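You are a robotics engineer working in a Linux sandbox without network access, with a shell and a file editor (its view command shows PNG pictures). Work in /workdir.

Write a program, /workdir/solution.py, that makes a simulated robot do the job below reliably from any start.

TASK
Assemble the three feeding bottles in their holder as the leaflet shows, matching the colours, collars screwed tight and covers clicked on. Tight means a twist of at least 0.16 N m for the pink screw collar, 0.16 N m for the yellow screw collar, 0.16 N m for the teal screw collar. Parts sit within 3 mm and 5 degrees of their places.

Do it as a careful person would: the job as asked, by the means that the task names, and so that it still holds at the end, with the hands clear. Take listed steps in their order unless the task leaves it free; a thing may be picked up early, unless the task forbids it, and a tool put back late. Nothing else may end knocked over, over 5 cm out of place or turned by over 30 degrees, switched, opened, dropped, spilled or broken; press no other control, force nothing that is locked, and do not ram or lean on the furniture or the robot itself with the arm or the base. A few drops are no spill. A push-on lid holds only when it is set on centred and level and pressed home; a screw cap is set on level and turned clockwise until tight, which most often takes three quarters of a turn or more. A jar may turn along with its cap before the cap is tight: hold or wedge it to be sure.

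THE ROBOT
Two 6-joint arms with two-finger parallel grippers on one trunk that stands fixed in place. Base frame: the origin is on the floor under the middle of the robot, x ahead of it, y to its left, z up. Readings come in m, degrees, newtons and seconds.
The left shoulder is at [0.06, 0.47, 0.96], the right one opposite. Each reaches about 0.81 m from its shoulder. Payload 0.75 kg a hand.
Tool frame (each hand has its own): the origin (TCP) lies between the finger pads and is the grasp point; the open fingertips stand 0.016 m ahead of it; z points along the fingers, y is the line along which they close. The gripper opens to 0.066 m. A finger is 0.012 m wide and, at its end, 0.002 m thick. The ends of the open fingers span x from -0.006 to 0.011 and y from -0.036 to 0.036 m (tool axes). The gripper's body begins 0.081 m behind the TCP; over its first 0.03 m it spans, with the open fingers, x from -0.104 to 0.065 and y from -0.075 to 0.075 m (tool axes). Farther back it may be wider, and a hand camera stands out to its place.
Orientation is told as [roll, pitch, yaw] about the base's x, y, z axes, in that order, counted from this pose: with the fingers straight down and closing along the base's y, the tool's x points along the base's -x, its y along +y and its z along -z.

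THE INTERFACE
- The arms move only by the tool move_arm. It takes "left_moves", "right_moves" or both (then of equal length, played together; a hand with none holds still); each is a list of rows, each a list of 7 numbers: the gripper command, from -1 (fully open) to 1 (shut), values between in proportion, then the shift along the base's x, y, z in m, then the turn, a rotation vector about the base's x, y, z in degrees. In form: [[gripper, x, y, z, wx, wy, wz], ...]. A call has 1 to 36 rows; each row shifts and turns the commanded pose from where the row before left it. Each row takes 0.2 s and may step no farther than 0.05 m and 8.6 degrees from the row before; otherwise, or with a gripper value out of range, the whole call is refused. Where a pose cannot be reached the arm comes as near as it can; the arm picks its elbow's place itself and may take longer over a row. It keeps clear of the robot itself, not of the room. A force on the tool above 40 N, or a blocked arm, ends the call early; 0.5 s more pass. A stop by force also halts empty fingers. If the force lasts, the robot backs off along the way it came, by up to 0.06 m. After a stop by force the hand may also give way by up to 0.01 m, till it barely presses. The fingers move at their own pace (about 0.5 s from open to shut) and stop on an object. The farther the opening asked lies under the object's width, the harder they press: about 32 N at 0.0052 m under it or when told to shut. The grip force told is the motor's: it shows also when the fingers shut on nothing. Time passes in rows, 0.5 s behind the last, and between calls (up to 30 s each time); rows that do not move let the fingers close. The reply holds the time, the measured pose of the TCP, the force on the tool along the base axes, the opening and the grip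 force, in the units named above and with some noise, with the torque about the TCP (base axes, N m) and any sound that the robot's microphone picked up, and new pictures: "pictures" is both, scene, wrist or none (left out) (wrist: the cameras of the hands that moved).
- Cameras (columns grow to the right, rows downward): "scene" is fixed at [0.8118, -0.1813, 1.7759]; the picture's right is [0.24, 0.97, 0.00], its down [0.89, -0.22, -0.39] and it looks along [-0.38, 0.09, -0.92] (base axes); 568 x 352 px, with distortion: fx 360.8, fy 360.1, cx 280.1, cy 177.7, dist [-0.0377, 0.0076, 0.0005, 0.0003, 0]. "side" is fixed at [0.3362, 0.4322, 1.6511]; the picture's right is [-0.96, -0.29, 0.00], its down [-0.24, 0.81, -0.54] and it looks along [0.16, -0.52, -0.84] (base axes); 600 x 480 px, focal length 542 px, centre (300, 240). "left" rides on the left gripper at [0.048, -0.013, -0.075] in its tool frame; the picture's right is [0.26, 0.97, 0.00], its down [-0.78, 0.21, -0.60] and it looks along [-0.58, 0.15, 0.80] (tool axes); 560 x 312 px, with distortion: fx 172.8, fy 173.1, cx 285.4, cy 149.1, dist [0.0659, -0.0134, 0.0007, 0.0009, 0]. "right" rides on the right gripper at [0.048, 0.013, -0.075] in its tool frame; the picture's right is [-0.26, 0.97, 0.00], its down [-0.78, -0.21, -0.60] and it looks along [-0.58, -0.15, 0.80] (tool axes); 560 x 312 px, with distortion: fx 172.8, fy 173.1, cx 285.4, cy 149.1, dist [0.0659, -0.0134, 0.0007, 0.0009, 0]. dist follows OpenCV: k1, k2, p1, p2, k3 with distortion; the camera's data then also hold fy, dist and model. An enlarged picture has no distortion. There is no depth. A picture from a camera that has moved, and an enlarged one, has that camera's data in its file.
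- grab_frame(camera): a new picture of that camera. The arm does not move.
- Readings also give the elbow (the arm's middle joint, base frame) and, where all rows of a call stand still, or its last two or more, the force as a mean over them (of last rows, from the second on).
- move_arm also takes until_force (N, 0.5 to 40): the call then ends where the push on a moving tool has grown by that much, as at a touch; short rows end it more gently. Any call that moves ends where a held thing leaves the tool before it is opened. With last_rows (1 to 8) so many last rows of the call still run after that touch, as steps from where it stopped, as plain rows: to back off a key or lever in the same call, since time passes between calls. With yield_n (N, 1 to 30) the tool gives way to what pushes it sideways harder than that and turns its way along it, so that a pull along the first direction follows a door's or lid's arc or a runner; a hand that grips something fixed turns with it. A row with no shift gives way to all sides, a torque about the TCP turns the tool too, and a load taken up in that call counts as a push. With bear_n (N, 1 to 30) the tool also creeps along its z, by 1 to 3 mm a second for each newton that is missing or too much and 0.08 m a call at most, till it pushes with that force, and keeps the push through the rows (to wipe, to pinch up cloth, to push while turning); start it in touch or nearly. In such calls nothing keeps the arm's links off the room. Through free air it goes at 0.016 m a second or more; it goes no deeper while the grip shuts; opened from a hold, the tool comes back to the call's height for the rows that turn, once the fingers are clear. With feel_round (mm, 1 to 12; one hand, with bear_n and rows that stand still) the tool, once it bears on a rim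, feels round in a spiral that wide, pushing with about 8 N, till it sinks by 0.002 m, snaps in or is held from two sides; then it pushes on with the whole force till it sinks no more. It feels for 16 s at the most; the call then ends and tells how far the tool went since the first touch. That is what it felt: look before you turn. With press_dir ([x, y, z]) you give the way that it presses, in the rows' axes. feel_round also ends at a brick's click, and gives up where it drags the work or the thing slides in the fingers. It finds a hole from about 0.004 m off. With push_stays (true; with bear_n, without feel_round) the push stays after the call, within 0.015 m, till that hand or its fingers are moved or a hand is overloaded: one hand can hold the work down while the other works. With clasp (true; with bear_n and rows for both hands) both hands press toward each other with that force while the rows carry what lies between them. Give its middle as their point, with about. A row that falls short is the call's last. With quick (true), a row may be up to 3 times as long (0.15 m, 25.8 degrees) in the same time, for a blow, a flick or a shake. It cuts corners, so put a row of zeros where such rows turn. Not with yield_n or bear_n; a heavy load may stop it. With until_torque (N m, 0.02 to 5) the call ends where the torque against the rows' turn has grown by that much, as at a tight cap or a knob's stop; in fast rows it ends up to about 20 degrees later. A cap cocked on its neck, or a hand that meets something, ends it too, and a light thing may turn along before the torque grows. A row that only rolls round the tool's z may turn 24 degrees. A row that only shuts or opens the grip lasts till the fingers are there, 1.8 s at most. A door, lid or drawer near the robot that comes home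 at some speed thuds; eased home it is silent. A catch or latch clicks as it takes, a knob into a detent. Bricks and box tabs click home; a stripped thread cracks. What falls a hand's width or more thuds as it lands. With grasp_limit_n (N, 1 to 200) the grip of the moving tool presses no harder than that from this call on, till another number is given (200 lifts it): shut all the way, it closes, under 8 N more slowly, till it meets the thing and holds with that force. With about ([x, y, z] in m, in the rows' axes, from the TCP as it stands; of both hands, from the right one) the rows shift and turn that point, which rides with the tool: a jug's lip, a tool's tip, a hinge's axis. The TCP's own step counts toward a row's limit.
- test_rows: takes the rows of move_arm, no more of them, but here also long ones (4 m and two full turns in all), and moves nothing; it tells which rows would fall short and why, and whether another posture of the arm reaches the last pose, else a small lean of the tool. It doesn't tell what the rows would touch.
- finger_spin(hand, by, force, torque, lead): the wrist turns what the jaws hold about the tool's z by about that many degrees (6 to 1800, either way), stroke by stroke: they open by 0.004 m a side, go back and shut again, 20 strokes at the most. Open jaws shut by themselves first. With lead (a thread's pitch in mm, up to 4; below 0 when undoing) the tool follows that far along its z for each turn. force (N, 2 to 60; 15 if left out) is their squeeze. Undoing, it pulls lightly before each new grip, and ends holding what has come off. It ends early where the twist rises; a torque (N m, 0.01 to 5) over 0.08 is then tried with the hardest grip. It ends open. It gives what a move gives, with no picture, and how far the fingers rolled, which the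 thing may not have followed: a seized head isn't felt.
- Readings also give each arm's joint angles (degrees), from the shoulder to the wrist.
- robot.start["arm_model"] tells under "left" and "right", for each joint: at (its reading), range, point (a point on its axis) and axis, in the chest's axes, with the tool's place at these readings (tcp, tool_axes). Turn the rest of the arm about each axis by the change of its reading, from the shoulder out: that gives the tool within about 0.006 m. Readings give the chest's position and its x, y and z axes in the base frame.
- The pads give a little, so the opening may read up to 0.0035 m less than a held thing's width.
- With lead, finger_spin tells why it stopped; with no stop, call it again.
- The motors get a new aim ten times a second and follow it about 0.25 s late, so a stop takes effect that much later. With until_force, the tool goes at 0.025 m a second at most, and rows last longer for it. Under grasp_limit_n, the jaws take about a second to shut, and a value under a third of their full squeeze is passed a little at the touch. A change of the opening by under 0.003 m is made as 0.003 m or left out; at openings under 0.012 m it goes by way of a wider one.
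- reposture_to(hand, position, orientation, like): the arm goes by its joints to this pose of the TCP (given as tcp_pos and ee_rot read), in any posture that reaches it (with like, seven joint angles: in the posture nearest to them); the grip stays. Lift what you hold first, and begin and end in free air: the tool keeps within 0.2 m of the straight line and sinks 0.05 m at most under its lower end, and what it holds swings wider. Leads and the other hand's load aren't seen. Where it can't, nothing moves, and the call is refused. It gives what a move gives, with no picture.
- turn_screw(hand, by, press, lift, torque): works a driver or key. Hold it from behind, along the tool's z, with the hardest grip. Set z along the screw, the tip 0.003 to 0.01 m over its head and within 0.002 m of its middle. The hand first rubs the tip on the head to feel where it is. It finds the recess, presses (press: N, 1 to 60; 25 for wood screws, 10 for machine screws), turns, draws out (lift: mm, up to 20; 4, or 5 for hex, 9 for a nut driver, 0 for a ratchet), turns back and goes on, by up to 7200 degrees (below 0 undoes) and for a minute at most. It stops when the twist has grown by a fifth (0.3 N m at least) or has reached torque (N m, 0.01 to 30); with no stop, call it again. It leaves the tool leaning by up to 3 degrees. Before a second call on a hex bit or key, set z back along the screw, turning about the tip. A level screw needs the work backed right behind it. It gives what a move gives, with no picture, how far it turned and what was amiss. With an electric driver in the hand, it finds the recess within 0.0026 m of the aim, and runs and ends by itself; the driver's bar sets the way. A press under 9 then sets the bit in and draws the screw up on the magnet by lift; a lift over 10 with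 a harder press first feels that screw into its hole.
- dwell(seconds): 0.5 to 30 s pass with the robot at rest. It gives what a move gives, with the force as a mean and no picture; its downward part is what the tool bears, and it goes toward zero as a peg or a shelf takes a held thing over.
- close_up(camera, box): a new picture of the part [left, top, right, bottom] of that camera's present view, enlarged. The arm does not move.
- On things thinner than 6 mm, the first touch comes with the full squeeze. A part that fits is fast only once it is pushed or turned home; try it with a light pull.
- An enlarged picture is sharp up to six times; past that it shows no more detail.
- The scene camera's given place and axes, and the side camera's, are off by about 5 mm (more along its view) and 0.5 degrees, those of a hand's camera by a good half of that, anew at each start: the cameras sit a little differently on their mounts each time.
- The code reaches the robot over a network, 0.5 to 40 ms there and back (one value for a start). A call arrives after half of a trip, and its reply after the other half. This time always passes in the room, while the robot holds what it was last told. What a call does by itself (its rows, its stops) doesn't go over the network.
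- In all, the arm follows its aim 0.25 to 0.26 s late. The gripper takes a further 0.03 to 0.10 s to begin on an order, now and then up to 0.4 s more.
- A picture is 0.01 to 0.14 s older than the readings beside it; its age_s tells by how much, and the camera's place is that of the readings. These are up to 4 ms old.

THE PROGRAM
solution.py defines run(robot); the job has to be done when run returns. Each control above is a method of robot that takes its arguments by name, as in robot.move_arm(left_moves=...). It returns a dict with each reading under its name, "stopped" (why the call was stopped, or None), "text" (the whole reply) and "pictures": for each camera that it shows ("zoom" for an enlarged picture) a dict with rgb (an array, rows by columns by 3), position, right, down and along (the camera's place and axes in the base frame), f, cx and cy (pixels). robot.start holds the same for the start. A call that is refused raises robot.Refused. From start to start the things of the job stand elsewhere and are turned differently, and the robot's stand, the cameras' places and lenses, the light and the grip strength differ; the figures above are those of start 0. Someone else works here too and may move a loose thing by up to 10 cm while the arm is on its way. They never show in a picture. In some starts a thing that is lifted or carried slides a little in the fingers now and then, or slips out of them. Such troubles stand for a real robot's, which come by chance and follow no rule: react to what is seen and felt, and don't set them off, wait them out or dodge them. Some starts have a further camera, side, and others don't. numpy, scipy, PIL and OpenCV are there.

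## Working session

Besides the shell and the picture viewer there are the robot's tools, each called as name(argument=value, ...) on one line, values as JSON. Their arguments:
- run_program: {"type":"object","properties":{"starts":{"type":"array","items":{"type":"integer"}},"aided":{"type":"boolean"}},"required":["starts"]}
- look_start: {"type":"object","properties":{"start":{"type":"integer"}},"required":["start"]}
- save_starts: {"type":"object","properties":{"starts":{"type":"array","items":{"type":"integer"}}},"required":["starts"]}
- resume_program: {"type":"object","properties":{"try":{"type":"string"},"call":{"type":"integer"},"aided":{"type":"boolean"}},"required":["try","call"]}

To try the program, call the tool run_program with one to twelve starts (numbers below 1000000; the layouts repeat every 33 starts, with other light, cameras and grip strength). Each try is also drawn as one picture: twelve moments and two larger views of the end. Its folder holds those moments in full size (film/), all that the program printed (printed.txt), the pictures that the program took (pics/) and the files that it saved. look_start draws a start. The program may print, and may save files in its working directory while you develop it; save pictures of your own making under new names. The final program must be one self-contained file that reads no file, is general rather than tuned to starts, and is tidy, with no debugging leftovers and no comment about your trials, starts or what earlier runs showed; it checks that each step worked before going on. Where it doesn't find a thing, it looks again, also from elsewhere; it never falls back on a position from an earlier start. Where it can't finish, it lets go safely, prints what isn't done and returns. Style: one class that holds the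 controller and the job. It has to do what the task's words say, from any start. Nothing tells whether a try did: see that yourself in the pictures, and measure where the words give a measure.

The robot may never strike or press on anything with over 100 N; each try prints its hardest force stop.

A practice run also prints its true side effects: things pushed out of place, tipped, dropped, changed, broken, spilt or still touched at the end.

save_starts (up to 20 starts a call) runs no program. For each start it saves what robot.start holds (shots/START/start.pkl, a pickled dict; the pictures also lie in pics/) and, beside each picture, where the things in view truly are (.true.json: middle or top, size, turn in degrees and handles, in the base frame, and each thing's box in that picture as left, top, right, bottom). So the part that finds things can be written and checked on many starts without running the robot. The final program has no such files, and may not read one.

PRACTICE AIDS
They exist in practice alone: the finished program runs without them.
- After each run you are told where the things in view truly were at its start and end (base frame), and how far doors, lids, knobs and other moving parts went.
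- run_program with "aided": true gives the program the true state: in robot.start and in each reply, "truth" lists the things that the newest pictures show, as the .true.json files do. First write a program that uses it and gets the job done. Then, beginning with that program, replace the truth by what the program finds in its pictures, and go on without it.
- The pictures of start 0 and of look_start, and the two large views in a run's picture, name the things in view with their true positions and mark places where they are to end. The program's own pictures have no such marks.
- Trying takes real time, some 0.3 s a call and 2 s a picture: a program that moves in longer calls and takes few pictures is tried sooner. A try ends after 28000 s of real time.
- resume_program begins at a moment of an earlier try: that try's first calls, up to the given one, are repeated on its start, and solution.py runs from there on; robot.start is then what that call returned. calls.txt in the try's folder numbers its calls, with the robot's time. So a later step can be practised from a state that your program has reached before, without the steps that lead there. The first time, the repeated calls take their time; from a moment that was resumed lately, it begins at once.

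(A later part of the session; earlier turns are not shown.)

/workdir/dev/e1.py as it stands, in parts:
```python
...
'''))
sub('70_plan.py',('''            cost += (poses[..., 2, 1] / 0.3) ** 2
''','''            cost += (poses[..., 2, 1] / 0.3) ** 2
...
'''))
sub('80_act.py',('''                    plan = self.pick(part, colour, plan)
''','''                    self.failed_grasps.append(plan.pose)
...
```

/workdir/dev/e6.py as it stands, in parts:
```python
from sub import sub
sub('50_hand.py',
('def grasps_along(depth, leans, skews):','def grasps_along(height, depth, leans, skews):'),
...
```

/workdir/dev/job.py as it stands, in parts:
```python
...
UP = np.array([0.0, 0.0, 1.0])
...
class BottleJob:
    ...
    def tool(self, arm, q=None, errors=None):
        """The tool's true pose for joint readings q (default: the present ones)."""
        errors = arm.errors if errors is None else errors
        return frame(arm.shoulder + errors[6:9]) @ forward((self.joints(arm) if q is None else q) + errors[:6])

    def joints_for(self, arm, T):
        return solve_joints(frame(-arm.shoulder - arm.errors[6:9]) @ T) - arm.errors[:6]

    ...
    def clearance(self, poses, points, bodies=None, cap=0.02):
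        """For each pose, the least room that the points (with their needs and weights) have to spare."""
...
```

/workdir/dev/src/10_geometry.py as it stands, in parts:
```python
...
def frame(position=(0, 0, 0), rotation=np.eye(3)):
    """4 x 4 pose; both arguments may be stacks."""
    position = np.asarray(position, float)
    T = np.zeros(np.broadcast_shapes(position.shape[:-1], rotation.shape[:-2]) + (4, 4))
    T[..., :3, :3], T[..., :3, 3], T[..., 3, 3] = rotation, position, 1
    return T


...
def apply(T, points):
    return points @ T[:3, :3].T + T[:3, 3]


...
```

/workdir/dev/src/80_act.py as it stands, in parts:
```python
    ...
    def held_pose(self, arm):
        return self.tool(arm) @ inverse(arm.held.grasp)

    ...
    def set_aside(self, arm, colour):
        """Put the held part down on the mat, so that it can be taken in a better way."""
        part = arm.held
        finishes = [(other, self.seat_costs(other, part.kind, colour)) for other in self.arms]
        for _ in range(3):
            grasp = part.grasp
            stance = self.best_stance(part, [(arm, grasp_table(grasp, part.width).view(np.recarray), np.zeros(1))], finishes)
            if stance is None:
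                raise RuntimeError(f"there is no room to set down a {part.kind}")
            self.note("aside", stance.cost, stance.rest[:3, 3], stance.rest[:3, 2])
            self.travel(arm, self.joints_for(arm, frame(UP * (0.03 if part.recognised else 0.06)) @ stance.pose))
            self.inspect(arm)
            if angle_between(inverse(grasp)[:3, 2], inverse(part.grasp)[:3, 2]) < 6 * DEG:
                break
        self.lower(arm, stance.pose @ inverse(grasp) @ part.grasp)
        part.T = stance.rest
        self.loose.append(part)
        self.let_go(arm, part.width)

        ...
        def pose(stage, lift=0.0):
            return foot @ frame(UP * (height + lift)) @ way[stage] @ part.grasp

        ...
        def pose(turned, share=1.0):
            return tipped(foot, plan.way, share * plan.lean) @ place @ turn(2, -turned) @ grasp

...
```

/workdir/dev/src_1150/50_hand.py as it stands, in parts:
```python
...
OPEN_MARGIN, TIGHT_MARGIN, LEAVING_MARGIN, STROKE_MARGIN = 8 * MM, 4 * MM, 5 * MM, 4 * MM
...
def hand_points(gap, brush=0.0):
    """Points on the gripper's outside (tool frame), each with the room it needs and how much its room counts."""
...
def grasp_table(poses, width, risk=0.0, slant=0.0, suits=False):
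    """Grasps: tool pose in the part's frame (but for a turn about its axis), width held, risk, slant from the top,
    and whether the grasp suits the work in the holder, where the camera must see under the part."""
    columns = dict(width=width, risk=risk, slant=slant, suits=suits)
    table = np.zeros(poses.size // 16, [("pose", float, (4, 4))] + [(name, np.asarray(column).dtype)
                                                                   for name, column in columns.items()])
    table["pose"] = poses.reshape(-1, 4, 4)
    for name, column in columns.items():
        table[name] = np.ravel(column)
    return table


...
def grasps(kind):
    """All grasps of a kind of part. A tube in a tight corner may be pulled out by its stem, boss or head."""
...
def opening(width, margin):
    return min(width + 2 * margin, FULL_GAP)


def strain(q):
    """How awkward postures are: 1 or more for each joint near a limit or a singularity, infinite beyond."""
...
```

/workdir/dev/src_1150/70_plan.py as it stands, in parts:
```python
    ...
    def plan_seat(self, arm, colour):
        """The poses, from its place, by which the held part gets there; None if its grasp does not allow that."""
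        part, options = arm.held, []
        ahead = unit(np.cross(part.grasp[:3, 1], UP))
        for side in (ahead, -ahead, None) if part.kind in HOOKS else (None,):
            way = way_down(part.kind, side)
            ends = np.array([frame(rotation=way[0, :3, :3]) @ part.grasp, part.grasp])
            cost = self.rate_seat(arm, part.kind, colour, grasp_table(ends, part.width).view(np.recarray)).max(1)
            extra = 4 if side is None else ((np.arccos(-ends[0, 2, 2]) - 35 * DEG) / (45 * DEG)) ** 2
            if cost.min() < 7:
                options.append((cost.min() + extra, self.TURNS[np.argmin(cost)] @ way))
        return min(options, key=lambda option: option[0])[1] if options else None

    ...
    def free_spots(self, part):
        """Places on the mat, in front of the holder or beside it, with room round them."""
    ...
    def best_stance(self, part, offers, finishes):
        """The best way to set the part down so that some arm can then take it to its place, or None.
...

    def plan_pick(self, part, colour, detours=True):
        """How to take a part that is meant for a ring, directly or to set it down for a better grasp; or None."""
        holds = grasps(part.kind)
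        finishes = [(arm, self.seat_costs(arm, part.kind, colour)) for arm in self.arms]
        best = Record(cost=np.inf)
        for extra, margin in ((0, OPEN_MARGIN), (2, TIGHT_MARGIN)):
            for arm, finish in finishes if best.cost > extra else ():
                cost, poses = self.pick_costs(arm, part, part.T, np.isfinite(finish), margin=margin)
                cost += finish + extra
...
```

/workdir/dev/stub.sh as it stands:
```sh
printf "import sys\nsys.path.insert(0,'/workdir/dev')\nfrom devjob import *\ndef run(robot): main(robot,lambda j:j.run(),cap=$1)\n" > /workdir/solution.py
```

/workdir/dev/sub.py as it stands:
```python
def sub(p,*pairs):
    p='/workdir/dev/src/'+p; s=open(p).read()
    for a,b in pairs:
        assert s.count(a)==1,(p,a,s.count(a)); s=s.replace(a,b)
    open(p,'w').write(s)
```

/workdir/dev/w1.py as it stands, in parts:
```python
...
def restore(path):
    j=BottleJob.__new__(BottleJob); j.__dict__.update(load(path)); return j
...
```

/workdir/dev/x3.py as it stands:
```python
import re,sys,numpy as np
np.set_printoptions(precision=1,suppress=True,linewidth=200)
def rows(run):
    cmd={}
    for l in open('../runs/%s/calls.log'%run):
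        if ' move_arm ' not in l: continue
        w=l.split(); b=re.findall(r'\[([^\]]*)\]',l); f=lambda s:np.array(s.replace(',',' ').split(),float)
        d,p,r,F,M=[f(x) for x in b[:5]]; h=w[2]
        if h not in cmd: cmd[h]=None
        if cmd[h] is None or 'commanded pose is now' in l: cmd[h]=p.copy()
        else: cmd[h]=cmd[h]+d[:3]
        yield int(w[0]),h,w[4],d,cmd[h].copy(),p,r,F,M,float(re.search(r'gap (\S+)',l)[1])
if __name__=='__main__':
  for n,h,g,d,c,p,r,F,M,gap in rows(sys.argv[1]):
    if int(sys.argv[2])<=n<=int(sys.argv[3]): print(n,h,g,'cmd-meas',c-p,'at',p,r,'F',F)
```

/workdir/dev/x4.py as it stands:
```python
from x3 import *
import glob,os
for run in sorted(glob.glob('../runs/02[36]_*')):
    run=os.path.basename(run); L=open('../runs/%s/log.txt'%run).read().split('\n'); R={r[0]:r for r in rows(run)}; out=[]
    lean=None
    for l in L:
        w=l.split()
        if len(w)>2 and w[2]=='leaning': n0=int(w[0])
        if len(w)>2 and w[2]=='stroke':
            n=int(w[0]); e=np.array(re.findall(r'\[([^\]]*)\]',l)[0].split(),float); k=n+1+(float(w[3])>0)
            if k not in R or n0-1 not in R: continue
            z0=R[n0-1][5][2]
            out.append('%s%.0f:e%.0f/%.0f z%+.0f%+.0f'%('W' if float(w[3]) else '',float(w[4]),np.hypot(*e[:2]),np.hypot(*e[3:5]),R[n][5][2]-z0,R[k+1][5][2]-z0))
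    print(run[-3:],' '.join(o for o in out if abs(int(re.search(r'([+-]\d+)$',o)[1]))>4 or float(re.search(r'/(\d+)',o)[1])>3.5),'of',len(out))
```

```bash
cd /workdir/dev; cat > /tmp/p2.py <<'EOF'
import sys; sys.path.insert(0,'/workdir/dev')
from sub import sub
sub('70_plan.py',
('''    def plan_pick(self, part, colour, detours=True):''','''    def any_stance(self, arm):
        """A way to lower the load onto the mat tilted just as it is held, for when it has no proper rest; or None."""
        part, T = arm.held, self.held_pose(arm)
        skin, spots = apply(T, part.shape.skin), np.reshape(self.free_spots(part), (-1, 3))
        under = frame([*-skin.mean(0)[:2], -skin[:, 2].min()])
        for height in np.arange(0, 0.05, 0.01) if len(spots) else ():
            moves = (frame(spots + UP * height)[:, None] @ self.TURNS @ under).reshape(-1, 4, 4)
            poses = moves @ self.tool(arm)
            cost = sum(strain(self.joints_for(arm, frame(UP * lift) @ poses)) for lift in (0, 0.06))
            cost[self.clearance(poses, hand_points(opening(part.width, LEAVING_MARGIN))) < 0] = np.inf
            if np.isfinite(cost.min()):
                return Record(cost=cost.min(), pose=poses[cost.argmin()], rest=moves[cost.argmin()] @ T)
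        return None

    def plan_pick(self, part, colour, detours=True):'''))
sub('80_act.py',
('''            stance = self.best_stance(part, [(arm, grasp_table(grasp, part.width).view(np.recarray), np.zeros(1))], finishes)
''','''            offer = arm, grasp_table(grasp, part.width), np.zeros(1)
            stance = self.best_stance(part, [offer], finishes) or self.any_stance(arm)
'''))
sub('50_hand.py',
('''        table[name] = np.ravel(column)
    return table
''','''        table[name] = np.ravel(column)
    return table.view(np.recarray)
'''))
sub('70_plan.py',('grasp_table(ends, part.width).view(np.recarray)','grasp_table(ends, part.width)'))
EOF
python /tmp/p2.py && python build.py; ls ../runs/026_start137/ck | sort -n | tr '\n' ' '; cat > y1.py <<'EOF'
from w1 import *
import time
j=restore(sorted(glob.glob('../runs/026_start137/ck/*'),key=lambda f:int(os.path.basename(f).split('_')[0]))[-1])
arm=[a for a in j.arms if a.held][0]; t=time.time()
s=j.any_stance(arm); print(time.time()-t, s and (s.cost,s.pose.round(3),s.rest.round(3)))
print(len(grasps('tube')),type(grasps('tube')))
EOF
python y1.py
```

```text
33_calibrated.pkl 71_bottle_2.pkl 91_bottle_1.pkl 115_bottle_0.pkl 157_tube_2.pkl 180_tube_1.pkl 201_tube_1.pkl 233_tube_1.pkl 237_tube_1.pkl 241_tube_1.pkl 245_tube_1.pkl 249_tube_1.pkl 253_tube_1.pkl 257_tube_1.pkl 261_tube_1.pkl 265_tube_1.pkl 269_tube_1.pkl 273_tube_1.pkl 277_tube_1.pkl 0.04822969436645508 (np.float64(0.039408128064729694), array([[-0.342, -0.917,  0.206,  0.359],
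       [-0.802,  0.399,  0.445,  0.123],
       [-0.49 , -0.013, -0.871,  0.818],
       [ 0.   ,  0.   ,  0.   ,  1.   ]]), array([[ 0.915, -0.31 , -0.257,  0.377],
       [ 0.123,  0.823, -0.554,  0.16 ],
       [ 0.384,  0.476,  0.792,  0.747],
       [ 0.   ,  0.   ,  0.   ,  1.   ]]))
2484 <class 'numpy.rec.recarray'>
```

```bash
cd /workdir/dev; sh stub.sh 1800; cat ../solution.py
```

```text
import sys
sys.path.insert(0,'/workdir/dev')
from devjob import *
def run(robot): main(robot,lambda j:j.run(),cap=1800)
```

run_program(starts=[148,183,188,158,161,162,164,163,170,172])

```text
start 148: the program ran to its end; ended at 1050 s after 790 calls; force stops 0; side effects: none; picture: runs/028_start148/film.png
truly, at the start (base frame, m): pink feeding bottle middle [0.331, -0.045, 0.805], turned 28.0 degrees; blue vent tube middle [0.326, 0.182, 0.764], turned -131.0 degrees; silicone teat middle [0.543, -0.155, 0.773], turned -111.0 degrees; yellow feeding bottle middle [0.29, 0.254, 0.805], turned -173.0 degrees; blue vent tube middle [0.481, 0.246, 0.764], turned 176.0 degrees; silicone teat middle [0.299, -0.181, 0.773], turned 100.0 degrees; teal feeding bottle middle [0.423, 0.331, 0.805], turned 83.0 degrees; blue vent tube middle [0.425, 0.173, 0.764], turned 180.0 degrees; silicone teat middle [0.563, -0.342, 0.773], turned 24.0 degrees; pink screw collar middle [0.389, -0.244, 0.763], turned -159.0 degrees; pink teat cover middle [0.545, -0.24, 0.776], turned -90.0 degrees; yellow screw collar middle [0.46, -0.163, 0.763], turned -90.0 degrees; yellow teat cover middle [0.29, -0.304, 0.776], turned 74.0 degrees; teal screw collar middle [0.335, 0.068, 0.763], turned 67.0 degrees; teal teat cover middle [0.448, -0.333, 0.776], turned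 -176.0 degrees; bottle holder middle [0.46, 0.005, 0.768], turned -90.0 degrees
truly, at the end (base frame, m): pink feeding bottle middle [0.46, 0.085, 0.814], turned 13.0 degrees; blue vent tube middle [0.46, 0.005, 0.834], turned 33.0 degrees; silicone teat middle [0.46, 0.005, 0.891], turned -148.0 degrees; yellow feeding bottle middle [0.46, 0.005, 0.814], turned 59.0 degrees; blue vent tube middle [0.459, 0.086, 0.834], turned -42.0 degrees; silicone teat middle [0.458, -0.074, 0.891], turned 35.0 degrees; teal feeding bottle middle [0.458, -0.074, 0.814], turned 76.0 degrees; blue vent tube middle [0.458, -0.074, 0.834], turned -13.0 degrees; silicone teat middle [0.459, 0.086, 0.891], turned -2.0 degrees; pink screw collar middle [0.46, 0.085, 0.868], turned 138.0 degrees; pink teat cover middle [0.46, 0.085, 0.897], turned -90.0 degrees; yellow screw collar middle [0.46, 0.005, 0.868], turned -165.0 degrees; yellow teat cover middle [0.46, 0.005, 0.897], turned 22.0 degrees; teal screw collar middle [0.458, -0.074, 0.868], turned 15.0 degrees; teal teat cover middle [0.458, -0.074, 0.897], turned 176.0 degrees
All three bottles are assembled.

start 183: the program ran to its end; ended at 1426 s after 1254 calls; force stops 0; side effects: none; picture: runs/028_start183/film.png
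truly, at the start (base frame, m): pink feeding bottle middle [0.526, 0.266, 0.805], turned -80.0 degrees; blue vent tube middle [0.458, 0.055, 0.764], turned -29.0 degrees; silicone teat middle [0.541, -0.445, 0.751], turned -66.0 degrees; yellow feeding bottle middle [0.599, 0.156, 0.805], turned -149.0 degrees; blue vent tube middle [0.732, 0.289, 0.757], turned 118.0 degrees; silicone teat middle [0.528, -0.251, 0.773], turned -45.0 degrees; teal feeding bottle middle [0.601, 0.381, 0.765], turned -180.0 degrees; blue vent tube middle [0.436, 0.221, 0.76], turned 98.0 degrees; silicone teat middle [0.447, -0.326, 0.773], turned 179.0 degrees; pink screw collar middle [0.537, -0.323, 0.763], turned -25.0 degrees; pink teat cover middle [0.619, -0.347, 0.776], turned -74.0 degrees; yellow screw collar middle [0.434, -0.229, 0.763], turned -62.0 degrees; yellow teat cover middle [0.727, -0.342, 0.776], turned -147.0 degrees; teal screw collar middle [0.47, -0.087, 0.763], turned 5.0 degrees; teal teat cover middle [0.639, -0.225, 0.776], turned 5.0 degrees; bottle holder middle [0.61, -0.045, 0.768], turned -90.0 degrees
truly, at the end (base frame, m): pink feeding bottle middle [0.609, 0.036, 0.814], turned -83.0 degrees; blue vent tube middle [0.609, -0.125, 0.834], turned -5.0 degrees; silicone teat middle [0.609, 0.035, 0.891], turned -178.0 degrees; yellow feeding bottle middle [0.609, -0.045, 0.814], turned 148.0 degrees; blue vent tube middle [0.609, 0.036, 0.834], turned 74.0 degrees; silicone teat middle [0.61, -0.045, 0.891], turned 7.0 degrees; teal feeding bottle middle [0.609, -0.125, 0.814], turned -78.0 degrees; blue vent tube middle [0.61, -0.045, 0.834], turned 76.0 degrees; silicone teat middle [0.609, -0.125, 0.891], turned 152.0 degrees; pink screw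 collar middle [0.609, 0.036, 0.868], turned -112.0 degrees; pink teat cover middle [0.609, 0.036, 0.897], turned -127.0 degrees; yellow screw collar middle [0.609, -0.045, 0.868], turned -20.0 degrees; yellow teat cover middle [0.609, -0.045, 0.897], turned -156.0 degrees; teal screw collar middle [0.609, -0.125, 0.868], turned -55.0 degrees; teal teat cover middle [0.609, -0.125, 0.897], turned 4.0 degrees
Trying again: the teat does not go onto the pink bottle's place
Trying again: the teat of the pink bottle does not sit well
All three bottles are assembled.

start 188: the program ran to its end; ended at 1066 s after 862 calls; force stops 0; side effects: none; picture: runs/028_start188/film.png
truly, at the start (base frame, m): pink feeding bottle middle [0.364, -0.06, 0.805], turned 145.0 degrees; blue vent tube middle [0.351, 0.028, 0.764], turned 167.0 degrees; silicone teat middle [0.332, -0.301, 0.773], turned 106.0 degrees; yellow feeding bottle middle [0.337, 0.105, 0.805], turned -171.0 degrees; blue vent tube middle [0.397, 0.198, 0.764], turned 171.0 degrees; silicone teat middle [0.34, -0.243, 0.773], turned 164.0 degrees; teal feeding bottle middle [0.478, 0.186, 0.805], turned -81.0 degrees; blue vent tube middle [0.366, 0.297, 0.764], turned 80.0 degrees; silicone teat middle [0.471, -0.382, 0.773], turned 116.0 degrees; pink screw collar middle [0.495, -0.317, 0.763], turned -10.0 degrees; pink teat cover middle [0.583, -0.228, 0.776], turned 61.0 degrees; yellow screw collar middle [0.51, -0.213, 0.763], turned -90.0 degrees; yellow teat cover middle [0.78, -0.33, 0.763], turned -97.0 degrees; teal screw collar middle [0.331, -0.367, 0.763], turned -174.0 degrees; teal teat cover middle [0.415, -0.288, 0.776], turned 133.0 degrees; bottle work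 board middle [0.485, -0.045, 0.767], turned -90.0 degrees
truly, at the end (base frame, m): pink feeding bottle middle [0.509, 0.036, 0.814], turned 121.0 degrees; blue vent tube middle [0.51, 0.036, 0.834], turned -72.0 degrees; silicone teat middle [0.51, -0.124, 0.891], turned 127.0 degrees; yellow feeding bottle middle [0.51, -0.044, 0.814], turned 37.0 degrees; blue vent tube middle [0.51, -0.043, 0.834], turned -28.0 degrees; silicone teat middle [0.51, -0.043, 0.891], turned 142.0 degrees; teal feeding bottle middle [0.509, -0.124, 0.814], turned -54.0 degrees; blue vent tube middle [0.509, -0.124, 0.834], turned 14.0 degrees; silicone teat middle [0.51, 0.036, 0.891], turned 21.0 degrees; pink screw collar middle [0.509, 0.036, 0.868], turned -116.0 degrees; pink teat cover middle [0.509, 0.036, 0.897], turned 23.0 degrees; yellow screw collar middle [0.51, -0.044, 0.868], turned -167.0 degrees; yellow teat cover middle [0.51, -0.044, 0.897], turned -102.0 degrees; teal screw collar middle [0.509, -0.124, 0.868], turned -101.0 degrees; teal teat cover middle [0.509, -0.124, 0.897], turned 178.0 degrees
All three bottles are assembled.

start 158: the program ran to its end; ended at 1101 s after 899 calls; force stops 0; side effects: none; picture: runs/028_start158/film.png
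truly, at the start (base frame, m): pink feeding bottle middle [0.719, 0.364, 0.765], turned 88.0 degrees; blue vent tube middle [0.354, 0.322, 0.764], turned 150.0 degrees; silicone teat middle [0.582, -0.203, 0.773], turned 106.0 degrees; yellow feeding bottle middle [0.412, 0.223, 0.805], turned 117.0 degrees; blue vent tube middle [0.569, 0.411, 0.783], turned -144.0 degrees; silicone teat middle [0.438, -0.127, 0.773], turned -127.0 degrees; teal feeding bottle middle [0.478, 0.394, 0.805], turned -122.0 degrees; blue vent tube middle [0.522, 0.295, 0.764], turned 0.0 degrees; silicone teat middle [0.347, -0.28, 0.773], turned 53.0 degrees; pink screw collar middle [0.508, -0.202, 0.763], turned 149.0 degrees; pink teat cover middle [0.365, -0.113, 0.776], turned -80.0 degrees; yellow screw collar middle [0.341, 0.019, 0.763], turned -27.0 degrees; yellow teat cover middle [0.541, -0.284, 0.776], turned 9.0 degrees; teal screw collar middle [0.341, -0.195, 0.763], turned -70.0 degrees; teal teat cover middle [0.423, -0.282, 0.776], turned -178.0 degrees; bottle holder middle [0.51, 0.055, 0.768], turned -90.0 degrees
truly, at the end (base frame, m): pink feeding bottle middle [0.509, 0.135, 0.814], turned -36.0 degrees; blue vent tube middle [0.509, -0.024, 0.834], turned 14.0 degrees; silicone teat middle [0.509, -0.024, 0.891], turned 111.0 degrees; yellow feeding bottle middle [0.51, 0.055, 0.814], turned 60.0 degrees; blue vent tube middle [0.51, 0.055, 0.834], turned -163.0 degrees; silicone teat middle [0.51, 0.055, 0.891], turned 159.0 degrees; teal feeding bottle middle [0.509, -0.024, 0.814], turned 149.0 degrees; blue vent tube middle [0.509, 0.135, 0.834], turned -34.0 degrees; silicone teat middle [0.509, 0.134, 0.891], turned 132.0 degrees; pink screw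 collar middle [0.509, 0.135, 0.868], turned 130.0 degrees; pink teat cover middle [0.509, 0.135, 0.897], turned -28.0 degrees; yellow screw collar middle [0.51, 0.055, 0.868], turned -69.0 degrees; yellow teat cover middle [0.51, 0.055, 0.897], turned -52.0 degrees; teal screw collar middle [0.509, -0.024, 0.868], turned -136.0 degrees; teal teat cover middle [0.509, -0.024, 0.897], turned 167.0 degrees
All three bottles are assembled.

start 161: the program ran to its end; ended at 1158 s after 917 calls; force stops 0; side effects: none; picture: runs/028_start161/film.png
truly, at the start (base frame, m): pink feeding bottle middle [0.367, -0.02, 0.805], turned 126.0 degrees; blue vent tube middle [0.605, 0.165, 0.795], turned -148.0 degrees; silicone teat middle [0.433, -0.201, 0.773], turned 99.0 degrees; yellow feeding bottle middle [0.363, -0.159, 0.805], turned 138.0 degrees; blue vent tube middle [0.47, 0.193, 0.764], turned -77.0 degrees; silicone teat middle [0.4, -0.306, 0.773], turned -132.0 degrees; teal feeding bottle middle [0.524, 0.285, 0.805], turned -165.0 degrees; blue vent tube middle [0.393, 0.297, 0.757], turned -133.0 degrees; silicone teat middle [0.389, -0.37, 0.773], turned 41.0 degrees; pink screw collar middle [0.52, -0.357, 0.763], turned 16.0 degrees; pink teat cover middle [0.622, -0.281, 0.776], turned -90.0 degrees; yellow screw collar middle [0.51, -0.213, 0.763], turned -90.0 degrees; yellow teat cover middle [0.641, -0.404, 0.77], turned 41.0 degrees; teal screw collar middle [0.51, -0.29, 0.763], turned -90.0 degrees; teal teat cover middle [0.595, -0.213, 0.776], turned -90.0 degrees; bottle work board middle [0.485, -0.045, 0.767], turned -90.0 degrees
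truly, at the end (base frame, m): pink feeding bottle middle [0.51, 0.035, 0.814], turned 145.0 degrees; blue vent tube middle [0.51, -0.044, 0.834], turned 178.0 degrees; silicone teat middle [0.509, 0.035, 0.891], turned 172.0 degrees; yellow feeding bottle middle [0.51, -0.045, 0.814], turned 144.0 degrees; blue vent tube middle [0.51, -0.125, 0.834], turned 33.0 degrees; silicone teat middle [0.51, -0.044, 0.891], turned 105.0 degrees; teal feeding bottle middle [0.509, -0.125, 0.814], turned -147.0 degrees; blue vent tube middle [0.509, 0.035, 0.834], turned 16.0 degrees; silicone teat middle [0.51, -0.125, 0.891], turned 139.0 degrees; pink screw collar middle [0.51, 0.035, 0.868], turned -41.0 degrees; pink teat cover middle [0.51, 0.035, 0.897], turned -159.0 degrees; yellow screw collar middle [0.51, -0.045, 0.868], turned -154.0 degrees; yellow teat cover middle [0.51, -0.045, 0.897], turned 90.0 degrees; teal screw collar middle [0.509, -0.125, 0.868], turned -44.0 degrees; teal teat cover middle [0.509, -0.125, 0.897], turned -127.0 degrees
Trying again: stopped in row 6 (right hand): the held thing left the tool; the commanded pose is now the measured one
Trying again: a collar is not where it was seen
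Trying again: the cover of the pink bottle does not sit well
All three bottles are assembled.

start 162: the program ran to its end; ended at 1029 s after 769 calls; force stops 0; side effects: none; picture: runs/028_start162/film.png
truly, at the start (base frame, m): pink feeding bottle middle [0.487, 0.272, 0.805], turned -145.0 degrees; blue vent tube middle [0.513, 0.362, 0.764], turned 175.0 degrees; silicone teat middle [0.346, -0.115, 0.773], turned -53.0 degrees; yellow feeding bottle middle [0.28, 0.023, 0.805], turned -103.0 degrees; blue vent tube middle [0.333, 0.152, 0.764], turned -177.0 degrees; silicone teat middle [0.526, -0.18, 0.773], turned -98.0 degrees; teal feeding bottle middle [0.296, 0.346, 0.805], turned -55.0 degrees; blue vent tube middle [0.62, 0.213, 0.752], turned -13.0 degrees; silicone teat middle [0.384, -0.231, 0.773], turned -60.0 degrees; pink screw collar middle [0.473, -0.305, 0.76], turned 127.0 degrees; pink teat cover middle [0.455, -0.185, 0.776], turned -36.0 degrees; yellow screw collar middle [0.611, -0.23, 0.759], turned -141.0 degrees; yellow teat cover middle [0.542, -0.313, 0.77], turned -176.0 degrees; teal screw collar middle [0.308, -0.292, 0.763], turned 30.0 degrees; teal teat cover middle [0.463, -0.108, 0.776], turned 94.0 degrees; bottle holder middle [0.46, 0.055, 0.768], turned -90.0 degrees
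truly, at the end (base frame, m): pink feeding bottle middle [0.46, 0.136, 0.814], turned 147.0 degrees; blue vent tube middle [0.459, -0.024, 0.834], turned 19.0 degrees; silicone teat middle [0.46, 0.136, 0.891], turned -55.0 degrees; yellow feeding bottle middle [0.459, 0.056, 0.814], turned -140.0 degrees; blue vent tube middle [0.458, 0.056, 0.834], turned 62.0 degrees; silicone teat middle [0.458, 0.055, 0.891], turned 180.0 degrees; teal feeding bottle middle [0.459, -0.024, 0.814], turned 168.0 degrees; blue vent tube middle [0.46, 0.136, 0.834], turned -35.0 degrees; silicone teat middle [0.459, -0.024, 0.891], turned -51.0 degrees; pink screw collar middle [0.46, 0.136, 0.868], turned -130.0 degrees; pink teat cover middle [0.46, 0.136, 0.897], turned -78.0 degrees; yellow screw collar middle [0.459, 0.056, 0.868], turned -155.0 degrees; yellow teat cover middle [0.459, 0.056, 0.897], turned -57.0 degrees; teal screw collar middle [0.459, -0.024, 0.868], turned 81.0 degrees; teal teat cover middle [0.459, -0.024, 0.897], turned 34.0 degrees
All three bottles are assembled.

start 164: the program ran to its end; ended at 1111 s after 859 calls; force stops 0; side effects: none; picture: runs/028_start164/film.png
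truly, at the start (base frame, m): pink feeding bottle middle [0.355, 0.29, 0.805], turned -164.0 degrees; blue vent tube middle [0.567, 0.361, 0.764], turned 44.0 degrees; silicone teat middle [0.305, -0.1, 0.773], turned -35.0 degrees; yellow feeding bottle middle [0.327, 0.192, 0.805], turned 94.0 degrees; blue vent tube middle [0.504, 0.4, 0.757], turned -149.0 degrees; silicone teat middle [0.32, 0.089, 0.773], turned 19.0 degrees; teal feeding bottle middle [0.407, 0.381, 0.805], turned -117.0 degrees; blue vent tube middle [0.423, 0.221, 0.764], turned 123.0 degrees; silicone teat middle [0.332, -0.348, 0.751], turned -166.0 degrees; pink screw collar middle [0.446, -0.286, 0.763], turned 47.0 degrees; pink teat cover middle [0.448, -0.177, 0.776], turned -100.0 degrees; yellow screw collar middle [0.46, -0.113, 0.763], turned -90.0 degrees; yellow teat cover middle [0.532, -0.262, 0.776], turned 38.0 degrees; teal screw collar middle [0.325, -0.214, 0.763], turned 122.0 degrees; teal teat cover middle [0.545, -0.113, 0.776], turned -90.0 degrees; bottle holder middle [0.46, 0.055, 0.768], turned -90.0 degrees
truly, at the end (base frame, m): pink feeding bottle middle [0.459, 0.136, 0.814], turned -167.0 degrees; blue vent tube middle [0.459, 0.136, 0.834], turned -33.0 degrees; silicone teat middle [0.459, 0.135, 0.891], turned -84.0 degrees; yellow feeding bottle middle [0.459, 0.057, 0.814], turned 111.0 degrees; blue vent tube middle [0.458, -0.025, 0.834], turned -149.0 degrees; silicone teat middle [0.459, 0.057, 0.891], turned -19.0 degrees; teal feeding bottle middle [0.458, -0.025, 0.814], turned 99.0 degrees; blue vent tube middle [0.459, 0.057, 0.834], turned 84.0 degrees; silicone teat middle [0.458, -0.025, 0.891], turned 61.0 degrees; pink screw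 collar middle [0.459, 0.136, 0.868], turned -35.0 degrees; pink teat cover middle [0.459, 0.136, 0.897], turned -124.0 degrees; yellow screw collar middle [0.459, 0.057, 0.868], turned -148.0 degrees; yellow teat cover middle [0.459, 0.057, 0.897], turned 99.0 degrees; teal screw collar middle [0.458, -0.025, 0.868], turned 25.0 degrees; teal teat cover middle [0.458, -0.025, 0.897], turned -127.0 degrees
Trying again: a collar is not where it was seen
All three bottles are assembled.

start 163: the program ran to its end; ended at 1063 s after 845 calls; force stops 0; side effects: none; picture: runs/028_start163/film.png
truly, at the start (base frame, m): pink feeding bottle middle [0.353, -0.016, 0.805], turned 89.0 degrees; blue vent tube middle [0.367, 0.205, 0.764], turned 50.0 degrees; silicone teat middle [0.341, -0.331, 0.773], turned 75.0 degrees; yellow feeding bottle middle [0.354, 0.092, 0.805], turned 60.0 degrees; blue vent tube middle [0.566, 0.235, 0.762], turned -28.0 degrees; silicone teat middle [0.364, -0.201, 0.773], turned 5.0 degrees; teal feeding bottle middle [0.44, 0.225, 0.805], turned -90.0 degrees; blue vent tube middle [0.524, 0.126, 0.764], turned -132.0 degrees; silicone teat middle [0.35, -0.484, 0.751], turned -165.0 degrees; pink screw collar middle [0.43, -0.309, 0.763], turned 104.0 degrees; pink teat cover middle [0.595, -0.34, 0.776], turned -90.0 degrees; yellow screw collar middle [0.515, -0.377, 0.763], turned -88.0 degrees; yellow teat cover middle [0.426, -0.441, 0.776], turned 132.0 degrees; teal screw collar middle [0.573, -0.261, 0.763], turned 92.0 degrees; teal teat cover middle [0.335, -0.127, 0.776], turned 69.0 degrees; bottle work board middle [0.485, -0.095, 0.767], turned -90.0 degrees
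truly, at the end (base frame, m): pink feeding bottle middle [0.511, -0.015, 0.814], turned 60.0 degrees; blue vent tube middle [0.511, -0.094, 0.834], turned -16.0 degrees; silicone teat middle [0.511, -0.095, 0.891], turned -1.0 degrees; yellow feeding bottle middle [0.511, -0.094, 0.814], turned 8.0 degrees; blue vent tube middle [0.509, -0.174, 0.834], turned 135.0 degrees; silicone teat middle [0.511, -0.015, 0.891], turned -146.0 degrees; teal feeding bottle middle [0.509, -0.174, 0.814], turned 148.0 degrees; blue vent tube middle [0.511, -0.015, 0.834], turned -4.0 degrees; silicone teat middle [0.508, -0.174, 0.891], turned -70.0 degrees; pink screw collar middle [0.511, -0.015, 0.868], turned 7.0 degrees; pink teat cover middle [0.511, -0.015, 0.897], turned -129.0 degrees; yellow screw collar middle [0.511, -0.094, 0.868], turned -177.0 degrees; yellow teat cover middle [0.511, -0.094, 0.897], turned 87.0 degrees; teal screw collar middle [0.509, -0.174, 0.868], turned 19.0 degrees; teal teat cover middle [0.509, -0.174, 0.897], turned 23.0 degrees
All three bottles are assembled.

start 170: the program ran to its end; ended at 1141 s after 893 calls; force stops 0; side effects: none; picture: runs/028_start170/film.png
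truly, at the start (base frame, m): pink feeding bottle middle [0.593, 0.338, 0.765], turned 160.0 degrees; blue vent tube middle [0.329, 0.065, 0.764], turned -69.0 degrees; silicone teat middle [0.344, -0.223, 0.773], turned 60.0 degrees; yellow feeding bottle middle [0.356, 0.159, 0.805], turned -9.0 degrees; blue vent tube middle [0.463, 0.245, 0.757], turned -141.0 degrees; silicone teat middle [0.338, -0.137, 0.773], turned -72.0 degrees; teal feeding bottle middle [0.321, 0.331, 0.765], turned -2.0 degrees; blue vent tube middle [0.483, 0.08, 0.764], turned 51.0 degrees; silicone teat middle [0.302, -0.298, 0.773], turned -47.0 degrees; pink screw collar middle [0.464, -0.461, 0.759], turned -54.0 degrees; pink teat cover middle [0.545, -0.34, 0.776], turned -90.0 degrees; yellow screw collar middle [0.364, -0.418, 0.763], turned -8.0 degrees; yellow teat cover middle [0.706, -0.488, 0.762], turned 67.0 degrees; teal screw collar middle [0.43, -0.342, 0.763], turned 17.0 degrees; teal teat cover middle [0.485, -0.258, 0.776], turned -83.0 degrees; bottle holder middle [0.46, -0.095, 0.768], turned -90.0 degrees
truly, at the end (base frame, m): pink feeding bottle middle [0.459, -0.014, 0.814], turned 13.0 degrees; blue vent tube middle [0.459, -0.175, 0.834], turned 141.0 degrees; silicone teat middle [0.459, -0.095, 0.891], turned -176.0 degrees; yellow feeding bottle middle [0.458, -0.094, 0.814], turned 167.0 degrees; blue vent tube middle [0.46, -0.014, 0.834], turned -31.0 degrees; silicone teat middle [0.46, -0.014, 0.891], turned -113.0 degrees; teal feeding bottle middle [0.459, -0.174, 0.814], turned -173.0 degrees; blue vent tube middle [0.459, -0.094, 0.834], turned -173.0 degrees; silicone teat middle [0.459, -0.175, 0.891], turned -83.0 degrees; pink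 screw collar middle [0.459, -0.014, 0.868], turned -3.0 degrees; pink teat cover middle [0.459, -0.014, 0.897], turned -25.0 degrees; yellow screw collar middle [0.458, -0.094, 0.868], turned -18.0 degrees; yellow teat cover middle [0.458, -0.094, 0.897], turned -110.0 degrees; teal screw collar middle [0.459, -0.174, 0.868], turned -5.0 degrees; teal teat cover middle [0.459, -0.174, 0.897], turned -91.0 degrees
truly, parts that move: boot dryer key slides from 0 (shut) to 4 (open) mm: -0 at the start, -0 to -0 on the way, -0 at the end
Trying again: a bottle is not where it was seen
All three bottles are assembled.

start 172: the program ran to its end; ended at 1412 s after 1202 calls; force stops 0; side effects: none; picture: runs/028_start172/film.png
truly, at the start (base frame, m): pink feeding bottle middle [0.508, 0.29, 0.805], turned -23.0 degrees; blue vent tube middle [0.61, 0.226, 0.764], turned 123.0 degrees; silicone teat middle [0.494, -0.206, 0.773], turned -81.0 degrees; yellow feeding bottle middle [0.451, 0.175, 0.805], turned 46.0 degrees; blue vent tube middle [0.453, 0.055, 0.764], turned -157.0 degrees; silicone teat middle [0.635, -0.214, 0.773], turned -90.0 degrees; teal feeding bottle middle [0.598, 0.297, 0.805], turned 176.0 degrees; blue vent tube middle [0.719, 0.272, 0.764], turned -146.0 degrees; silicone teat middle [0.678, -0.351, 0.773], turned -157.0 degrees; pink screw collar middle [0.462, -0.37, 0.763], turned 84.0 degrees; pink teat cover middle [0.722, -0.26, 0.776], turned 34.0 degrees; yellow screw collar middle [0.476, -0.023, 0.763], turned 130.0 degrees; yellow teat cover middle [0.445, -0.291, 0.776], turned 159.0 degrees; teal screw collar middle [0.461, -0.12, 0.763], turned 116.0 degrees; teal teat cover middle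 [0.614, -0.286, 0.776], turned -93.0 degrees; bottle work board middle [0.585, -0.045, 0.767], turned -90.0 degrees
truly, at the end (base frame, m): pink feeding bottle middle [0.61, 0.036, 0.814], turned -96.0 degrees; blue vent tube middle [0.609, -0.124, 0.834], turned 80.0 degrees; silicone teat middle [0.61, -0.044, 0.891], turned -32.0 degrees; yellow feeding bottle middle [0.61, -0.044, 0.814], turned 64.0 degrees; blue vent tube middle [0.61, -0.044, 0.834], turned 19.0 degrees; silicone teat middle [0.609, -0.124, 0.891], turned -158.0 degrees; teal feeding bottle middle [0.609, -0.125, 0.814], turned 85.0 degrees; blue vent tube middle [0.61, 0.035, 0.834], turned 61.0 degrees; silicone teat middle [0.61, 0.035, 0.891], turned 105.0 degrees; pink screw collar middle [0.61, 0.036, 0.868], turned -32.0 degrees; pink teat cover middle [0.61, 0.036, 0.897], turned 110.0 degrees; yellow screw collar middle [0.61, -0.044, 0.868], turned 144.0 degrees; yellow teat cover middle [0.61, -0.044, 0.897], turned 99.0 degrees; teal screw collar middle [0.609, -0.125, 0.868], turned 101.0 degrees; teal teat cover middle [0.609, -0.125, 0.897], turned -42.0 degrees
Trying again: the teat does not go onto the pink bottle's place
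All three bottles are assembled.
```

```bash
cd /workdir/dev; python final.py; cp ../solution.py solution_028.py; grep -h -c . ../solution.py; grep MISHAP ../runs/028_*/log.txt | cut -c13-200; sed -i 's/02\[36\]_/028_/' x4.py; python x4.py
```

```text
unused: []
unused in board_edges {'T'}
long lines: [565, 671, 739, 837, 1354, 1611, 1647, 1728, 1925, 2002, 2027] total 2106
1791
start161/log.txt: 113   171  MISHAP stopped in row 6 (right hand): the held thing left the tool; the commanded pose is now the measured one @ advance:2031 seat:1851 travel:1168 go_clear:11
start161/log.txt: 355   460  MISHAP a collar is not where it was seen @ advance:2029 pick:1767 locate:1652
start161/log.txt: 788   996  MISHAP the cover of the pink bottle does not sit well @ advance:2031 seat:1887
start164/log.txt: 300   408  MISHAP a collar is not where it was seen @ advance:2029 pick:1767 locate:1652
start170/log.txt:  96   165  MISHAP a bottle is not where it was seen @ advance:2029 pick:1767 locate:1652
start172/log.txt: 308   423  MISHAP the teat does not go onto the pink bottle's place @ advance:2031 seat:1876
start183/log.txt: 335   433  MISHAP the teat does not go onto the pink bottle's place @ advance:2031 seat:1876
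start183/log.txt: 401   503  MISHAP the teat of the pink bottle does not sit well @ advance:2031 seat:1887
148 120:e1/1 z+0+5 120:e3/2 z+0+5 120:e2/2 z-0+6 120:e1/2 z+1+6 105:e2/2 z+1+7 105:e3/2 z-0+5 105:e3/2 z+2+7 105:e1/2 z+1+5 120:e7/2 z+2+8 120:e4/2 z+3+12 of 22
158 100:e2/2 z-3+11 100:e2/2 z-2+6 100:e3/3 z+8+17 100:e4/3 z+10+5 100:e5/3 z+9+11 100:e4/3 z+10+14 100:e4/3 z+9+16 100:e4/3 z+9+15 100:e6/3 z+9+19 of 23
161 100:e4/2 z-17-12 100:e5/2 z-16-13 100:e4/2 z-17-10 100:e4/2 z-17-16 100:e5/2 z-16-17 100:e5/2 z-17-6 100:e4/2 z-17-10 105:e3/1 z-5-5 W35:e4/0 z-0-6 of 23
162 120:e5/2 z+5+5 120:e3/2 z+5+6 120:e3/1 z+4+6 120:e3/2 z+5+6 120:e3/2 z+5+9 120:e3/2 z+5+7 120:e3/2 z+4+8 120:e4/2 z+5+8 120:e2/2 z+4+13 120:e3/2 z+5+10 120:e2/2 z-5-5 of 21
163 75:e4/2 z-5-10 75:e3/2 z-4+9 120:e3/2 z+4+7 120:e6/2 z+2+13 120:e3/2 z+4+13 120:e3/2 z+4+7 120:e3/2 z+4+14 120:e3/2 z+4+5 120:e3/2 z+3+7 120:e3/1 z+3+5 120:e4/2 z+4+5 of 26
164 120:e3/1 z-5-5 120:e4/1 z-5-7 115:e3/2 z-3+6 of 23
170 110:e4/3 z-3+6 110:e3/3 z-2+12 110:e6/3 z-3-7 of 26
172 55:e4/2 z+1+6 55:e5/2 z+2+6 55:e4/2 z+2+7 25:e3/3 z-1+9 25:e3/4 z-2-4 25:e3/3 z-3-6 25:e3/4 z-2-1 25:e2/3 z-1+7 95:e6/3 z+1+9 95:e5/3 z+2+10 95:e5/3 z+2+9 95:e3/3 z+2+12 of 52
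183 60:e5/2 z-8-7 60:e5/2 z-8-6 60:e4/2 z-8-7 60:e3/2 z-9-8 60:e5/2 z-8-8 60:e4/2 z-9-7 25:e3/2 z-6-6 25:e4/2 z-7-6 25:e5/3 z-7-6 25:e4/2 z-6-7 25:e3/2 z-6-5 25:e2/2 z-6+5 25:e4/3 z-6-9 25:e5/2 z-7-6 25:e3/2 z-6-6 25:e4/3 z-7-7 25:e5/2 z-7-6 25:e4/3 z-8-7 25:e3/2 z-7-5 25:e4/2 z-7-7 25:e4/2 z-5-5 25:e5/2 z-7-6 25:e5/3 z-5-5 25:e3/2 z-6+5 25:e4/2 z-6-8 25:e5/2 z-8-12 85:e3/2 z-15-14 85:e3/2 z-14-9 85:e5/2 z-14-14 85:e3/2 z-14-11 85:e3/1 z-14-8 85:e3/2 z-14-6 85:e6/2 z-13-14 W35:e5/1 z-6-7 of 53
188 105:e3/3 z+8+10 105:e6/4 z+7+6 105:e3/3 z+8+14 105:e6/3 z+8+16 105:e5/3 z+8+14 105:e6/3 z+9+6 105:e4/3 z+8+14 95:e4/2 z+0+6 95:e2/1 z-0+8 95:e2/2 z-0+13 95:e3/2 z-0+15 95:e2/1 z+0+6 120:e3/2 z-0+8 of 24
```

```bash
cd /workdir/runs; n=$(grep -n " stroke " 028_start188/log.txt | sed -n 1,40p | awk '{print $2}' | sed -n 1,24p | tr '\n' ' '); echo $n; grep " stroke \| leaning \| strokes " 028_start188/log.txt | cut -c1-170 | sed -n 18,34p; python - <<'EOF'
import re
L={int(l.split()[0]):l for l in open('/workdir/runs/028_start188/calls.log')}
S=[int(l.split()[0]) for l in open('/workdir/runs/028_start188/log.txt') if ' stroke ' in l]
for n in S[10:12]:
    for k in range(n-3,n+4):
        if k in L: print(L[k][:230].rstrip())
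    print()
EOF
```

```text
377 387 396 405 415 425 434 458 499 509 518 527 537 547 557 566 596 633 643 653 663 672 682 705
 458   579  stroke 7.000 40.000 [-1.   2.3 -1.8  1.4  0.3  1.3] [-12.9, -1.1, 11.8] [0.14 0.09 0.11 0.2  0.19 0.23 0.25 0.29 0.25 0.29 0.5  0.63]
 488   616  strokes right 90.000 -5.000 2.949 [-0.689  0.725  0.   ] 20.000
 498   626  leaning [-0.7 -1.2 -0.8 -0.8 -0.4  0.4] [10.0, 9.6, 15.3]
 499   629  stroke 0.000 95.000 [-3.8  0.  -1.3  0.1  1.7 -0. ] [-3.6, -7.2, 8.7] [0.1]
 508   638  leaning [-0.6 -1.  -0.2 -0.2 -0.7 -0.1] [7.0, 11.1, 18.0]
 509   642  stroke 0.000 95.000 [ 0.4 -2.1 -1.6  0.2  1.4 -0.6] [-4.5, -9.2, 13.9] [0.11]
 517   650  leaning [-0.535  0.128 -0.43  -0.763 -0.614  0.308] [7.1, 6.6, 17.6]
 518   654  stroke 0.000 95.000 [-1.2 -1.5 -1.3 -0.1  1.8 -0.1] [-3.6, -8.3, 8.7] [0.06]
 526   662  leaning [-0.6 -1.2 -0.8 -1.3 -0.5  0.4] [-6.2, -2.7, 11.1]
 527   666  stroke 0.000 95.000 [-2.8 -1.  -1.3 -0.1  1.8  0.1] [-3.5, -7.9, 9.2] [0.1]
 536   676  leaning [-0.1 -1.9 -0.5 -1.  -0.3  0.4] [-0.4, 0.0, 16.1]
 537   679  stroke 0.000 95.000 [-0.7 -2.4 -2.5  0.9  1.6  0. ] [-3.7, -7.5, 12.7] [0.08]
 546   689  leaning [-0.633 -0.976 -0.131 -0.674 -0.424  0.272] [-1.0, 2.3, 16.1]
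 547   692  stroke 0.000 95.000 [-1.5 -1.5 -1.2  1.   1.5 -0.5] [-2.2, -8.0, 12.1] [0.09]
 556   702  leaning [-0.8 -0.4 -2.1 -0.9 -0.6  0.1] [7.6, 8.5, 18.2]
 557   705  stroke 0.000 95.000 [-2.1 -2.  -2.7  0.9  1.4 -0.6] [-0.5, -6.6, 10.8] [0.1]
 565   714  leaning [-0.628 -0.984 -0.628 -0.655 -0.712  0.271] [8.3, 7.7, 18.3]
515 move_arm r 1 g-0.67 [ 0.7  3.9  6.9  0.1 -0.5  0.1] {} t 648.3 [509.5 -47.7 878.1] [-0.4, -19.1, 93.7] F [-10.9  -9.1  -1.7] M [ 0.12 -0.1  -0.03] gap 55.2 0.0  right joints allow a turn about the tool's z of: [230.0, -110.0]
516 move_arm r 1 g1.00 [0. 0. 0. 0. 0. 0.] {'grasp_limit_n': 200} t 649.7 [509.4 -47.4 878.5] [-0.6, -18.9, 93.7] F [-8.4 -8.   0.6] M [ 0.11 -0.13 -0.03] gap 46.5 32.6  right joints allow a turn about the tool's z of: [230.0, -11
517 move_arm r 1 g1.00 [ -1.4 -11.  -21.6  -3.7   0.6   0.3] {} t 650.4 [508.9 -47.3 878.1] [-1.2, -18.1, 94.2] F [ 7.1  6.6 17.6] M [0.08 0.47 0.06] gap 46.5 32.2  right joints allow a turn about the tool's z of: [230.0, -110.0]
518 move_arm r 14 g1.00 [-12.5  13.6   0.9  -0.7  -2.  -96.1] {} t 653.8 [505.9 -46.2 878.4] [-2.4, -18.0, -1.3] F [-3.6 -8.3  8.7] M [ 0.17 -0.28  0.06] gap 46.5 31.9  right joints allow a turn about the tool's z of: [120.0, -220
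519 move_arm r 1 g1.00 [11.2 -0.3 35.4  1.2 -2.8  0.2] {} t 654.5 [506.1 -44.1 887.9] [-2.8, -18.1, -1.0] F [ -9.4 -10.5  -2.9] M [-0.02  0.11  0.02] gap 46.5 31.8  right joints allow a turn about the tool's z of: [120.0, -220.0]
520 move_arm r 1 g-0.67 [0. 0. 0. 0. 0. 0.] {} t 655.4 [507.3 -43.4 891.2] [-2.7, -18.7, -1.1] F [-8.6 -9.7 -2.2] M [ 0.08 -0.15  0.04] gap 55.5 0.1  right joints allow a turn about the tool's z of: [120.0, -220.0]
521 move_arm r 2 g-0.67 [ 0.3  1.3  4.4  1.4 -2.4  0. ] {} t 656.3 [506.4 -44.6 874.6] [-2.7, -19.6, -0.8] F [10.5 11.7 -0.3] M [-0.07  0.16 -0.08] gap 55.5 0.1  right joints allow a turn about the tool's z of: [120.0, -220.0]

524 move_arm r 1 g-0.67 [ 2.   3.4 33.   1.4 -2.4  0.2] {} t 660.2 [510.1 -47.8 877.7] [-0.5, -18.8, 93.6] F [-1.7 -1.6 -3.6] M [ 0.11 -0.1  -0.03] gap 55.5 0.2  right joints allow a turn about the tool's z of: [230.0, -110.0]
525 move_arm r 1 g1.00 [0. 0. 0. 0. 0. 0.] {'grasp_limit_n': 200} t 661.7 [510.1 -48.  878.6] [-0.7, -18.6, 93.7] F [3.6 3.8 0.7] M [ 0.07 -0.03 -0.01] gap 46.8 32.1  right joints allow a turn about the tool's z of: [230.0, -110.0
526 move_arm r 1 g1.00 [ -3.2 -13.  -46.4  -5.1   2.4   0.3] {} t 662.4 [509.6 -49.2 877.9] [-1.1, -17.3, 94.2] F [-6.2 -2.7 11.1] M [ 0.23  0.18 -0.04] gap 46.8 32.3  right joints allow a turn about the tool's z of: [230.0, -110.
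527 move_arm r 14 g1.00 [-13.7  14.2   0.9  -0.7  -2.  -96. ] {} t 665.8 [503.7 -45.6 878.5] [-2.5, -17.7, -1.1] F [-3.5 -7.9  9.2] M [ 0.13 -0.19  0.1 ] gap 46.5 31.4  right joints allow a turn about the tool's z of: [120.0, -220
528 move_arm r 1 g1.00 [ 9.5  0.2 35.3  1.2 -2.8  0.4] {} t 666.6 [504.5 -43.6 891.5] [-2.7, -18.0, -0.7] F [-10.8 -12.   -2. ] M [ 0.05  0.02 -0.01] gap 46.5 31.4  right joints allow a turn about the tool's z of: [120.0, -220.0]
529 move_arm r 1 g-0.67 [0. 0. 0. 0. 0. 0.] {} t 667.5 [506.  -43.4 893.6] [-2.7, -18.5, -0.7] F [ -9.4 -10.5  -1.2] M [ 0.1  -0.01  0.05] gap 55.5 0.0  right joints allow a turn about the tool's z of: [120.0, -220.0]
530 move_arm r 2 g-0.67 [ 2.4  1.3  0.6  1.3 -2.6 -0.4] {} t 668.4 [505.1 -44.3 871.5] [-3.2, -19.4, -1.1] F [10.2 10.3 -0.6] M [-0.1   0.12 -0.03] gap 55.5 0.0  right joints allow a turn about the tool's z of: [120.0, -220.0]
```

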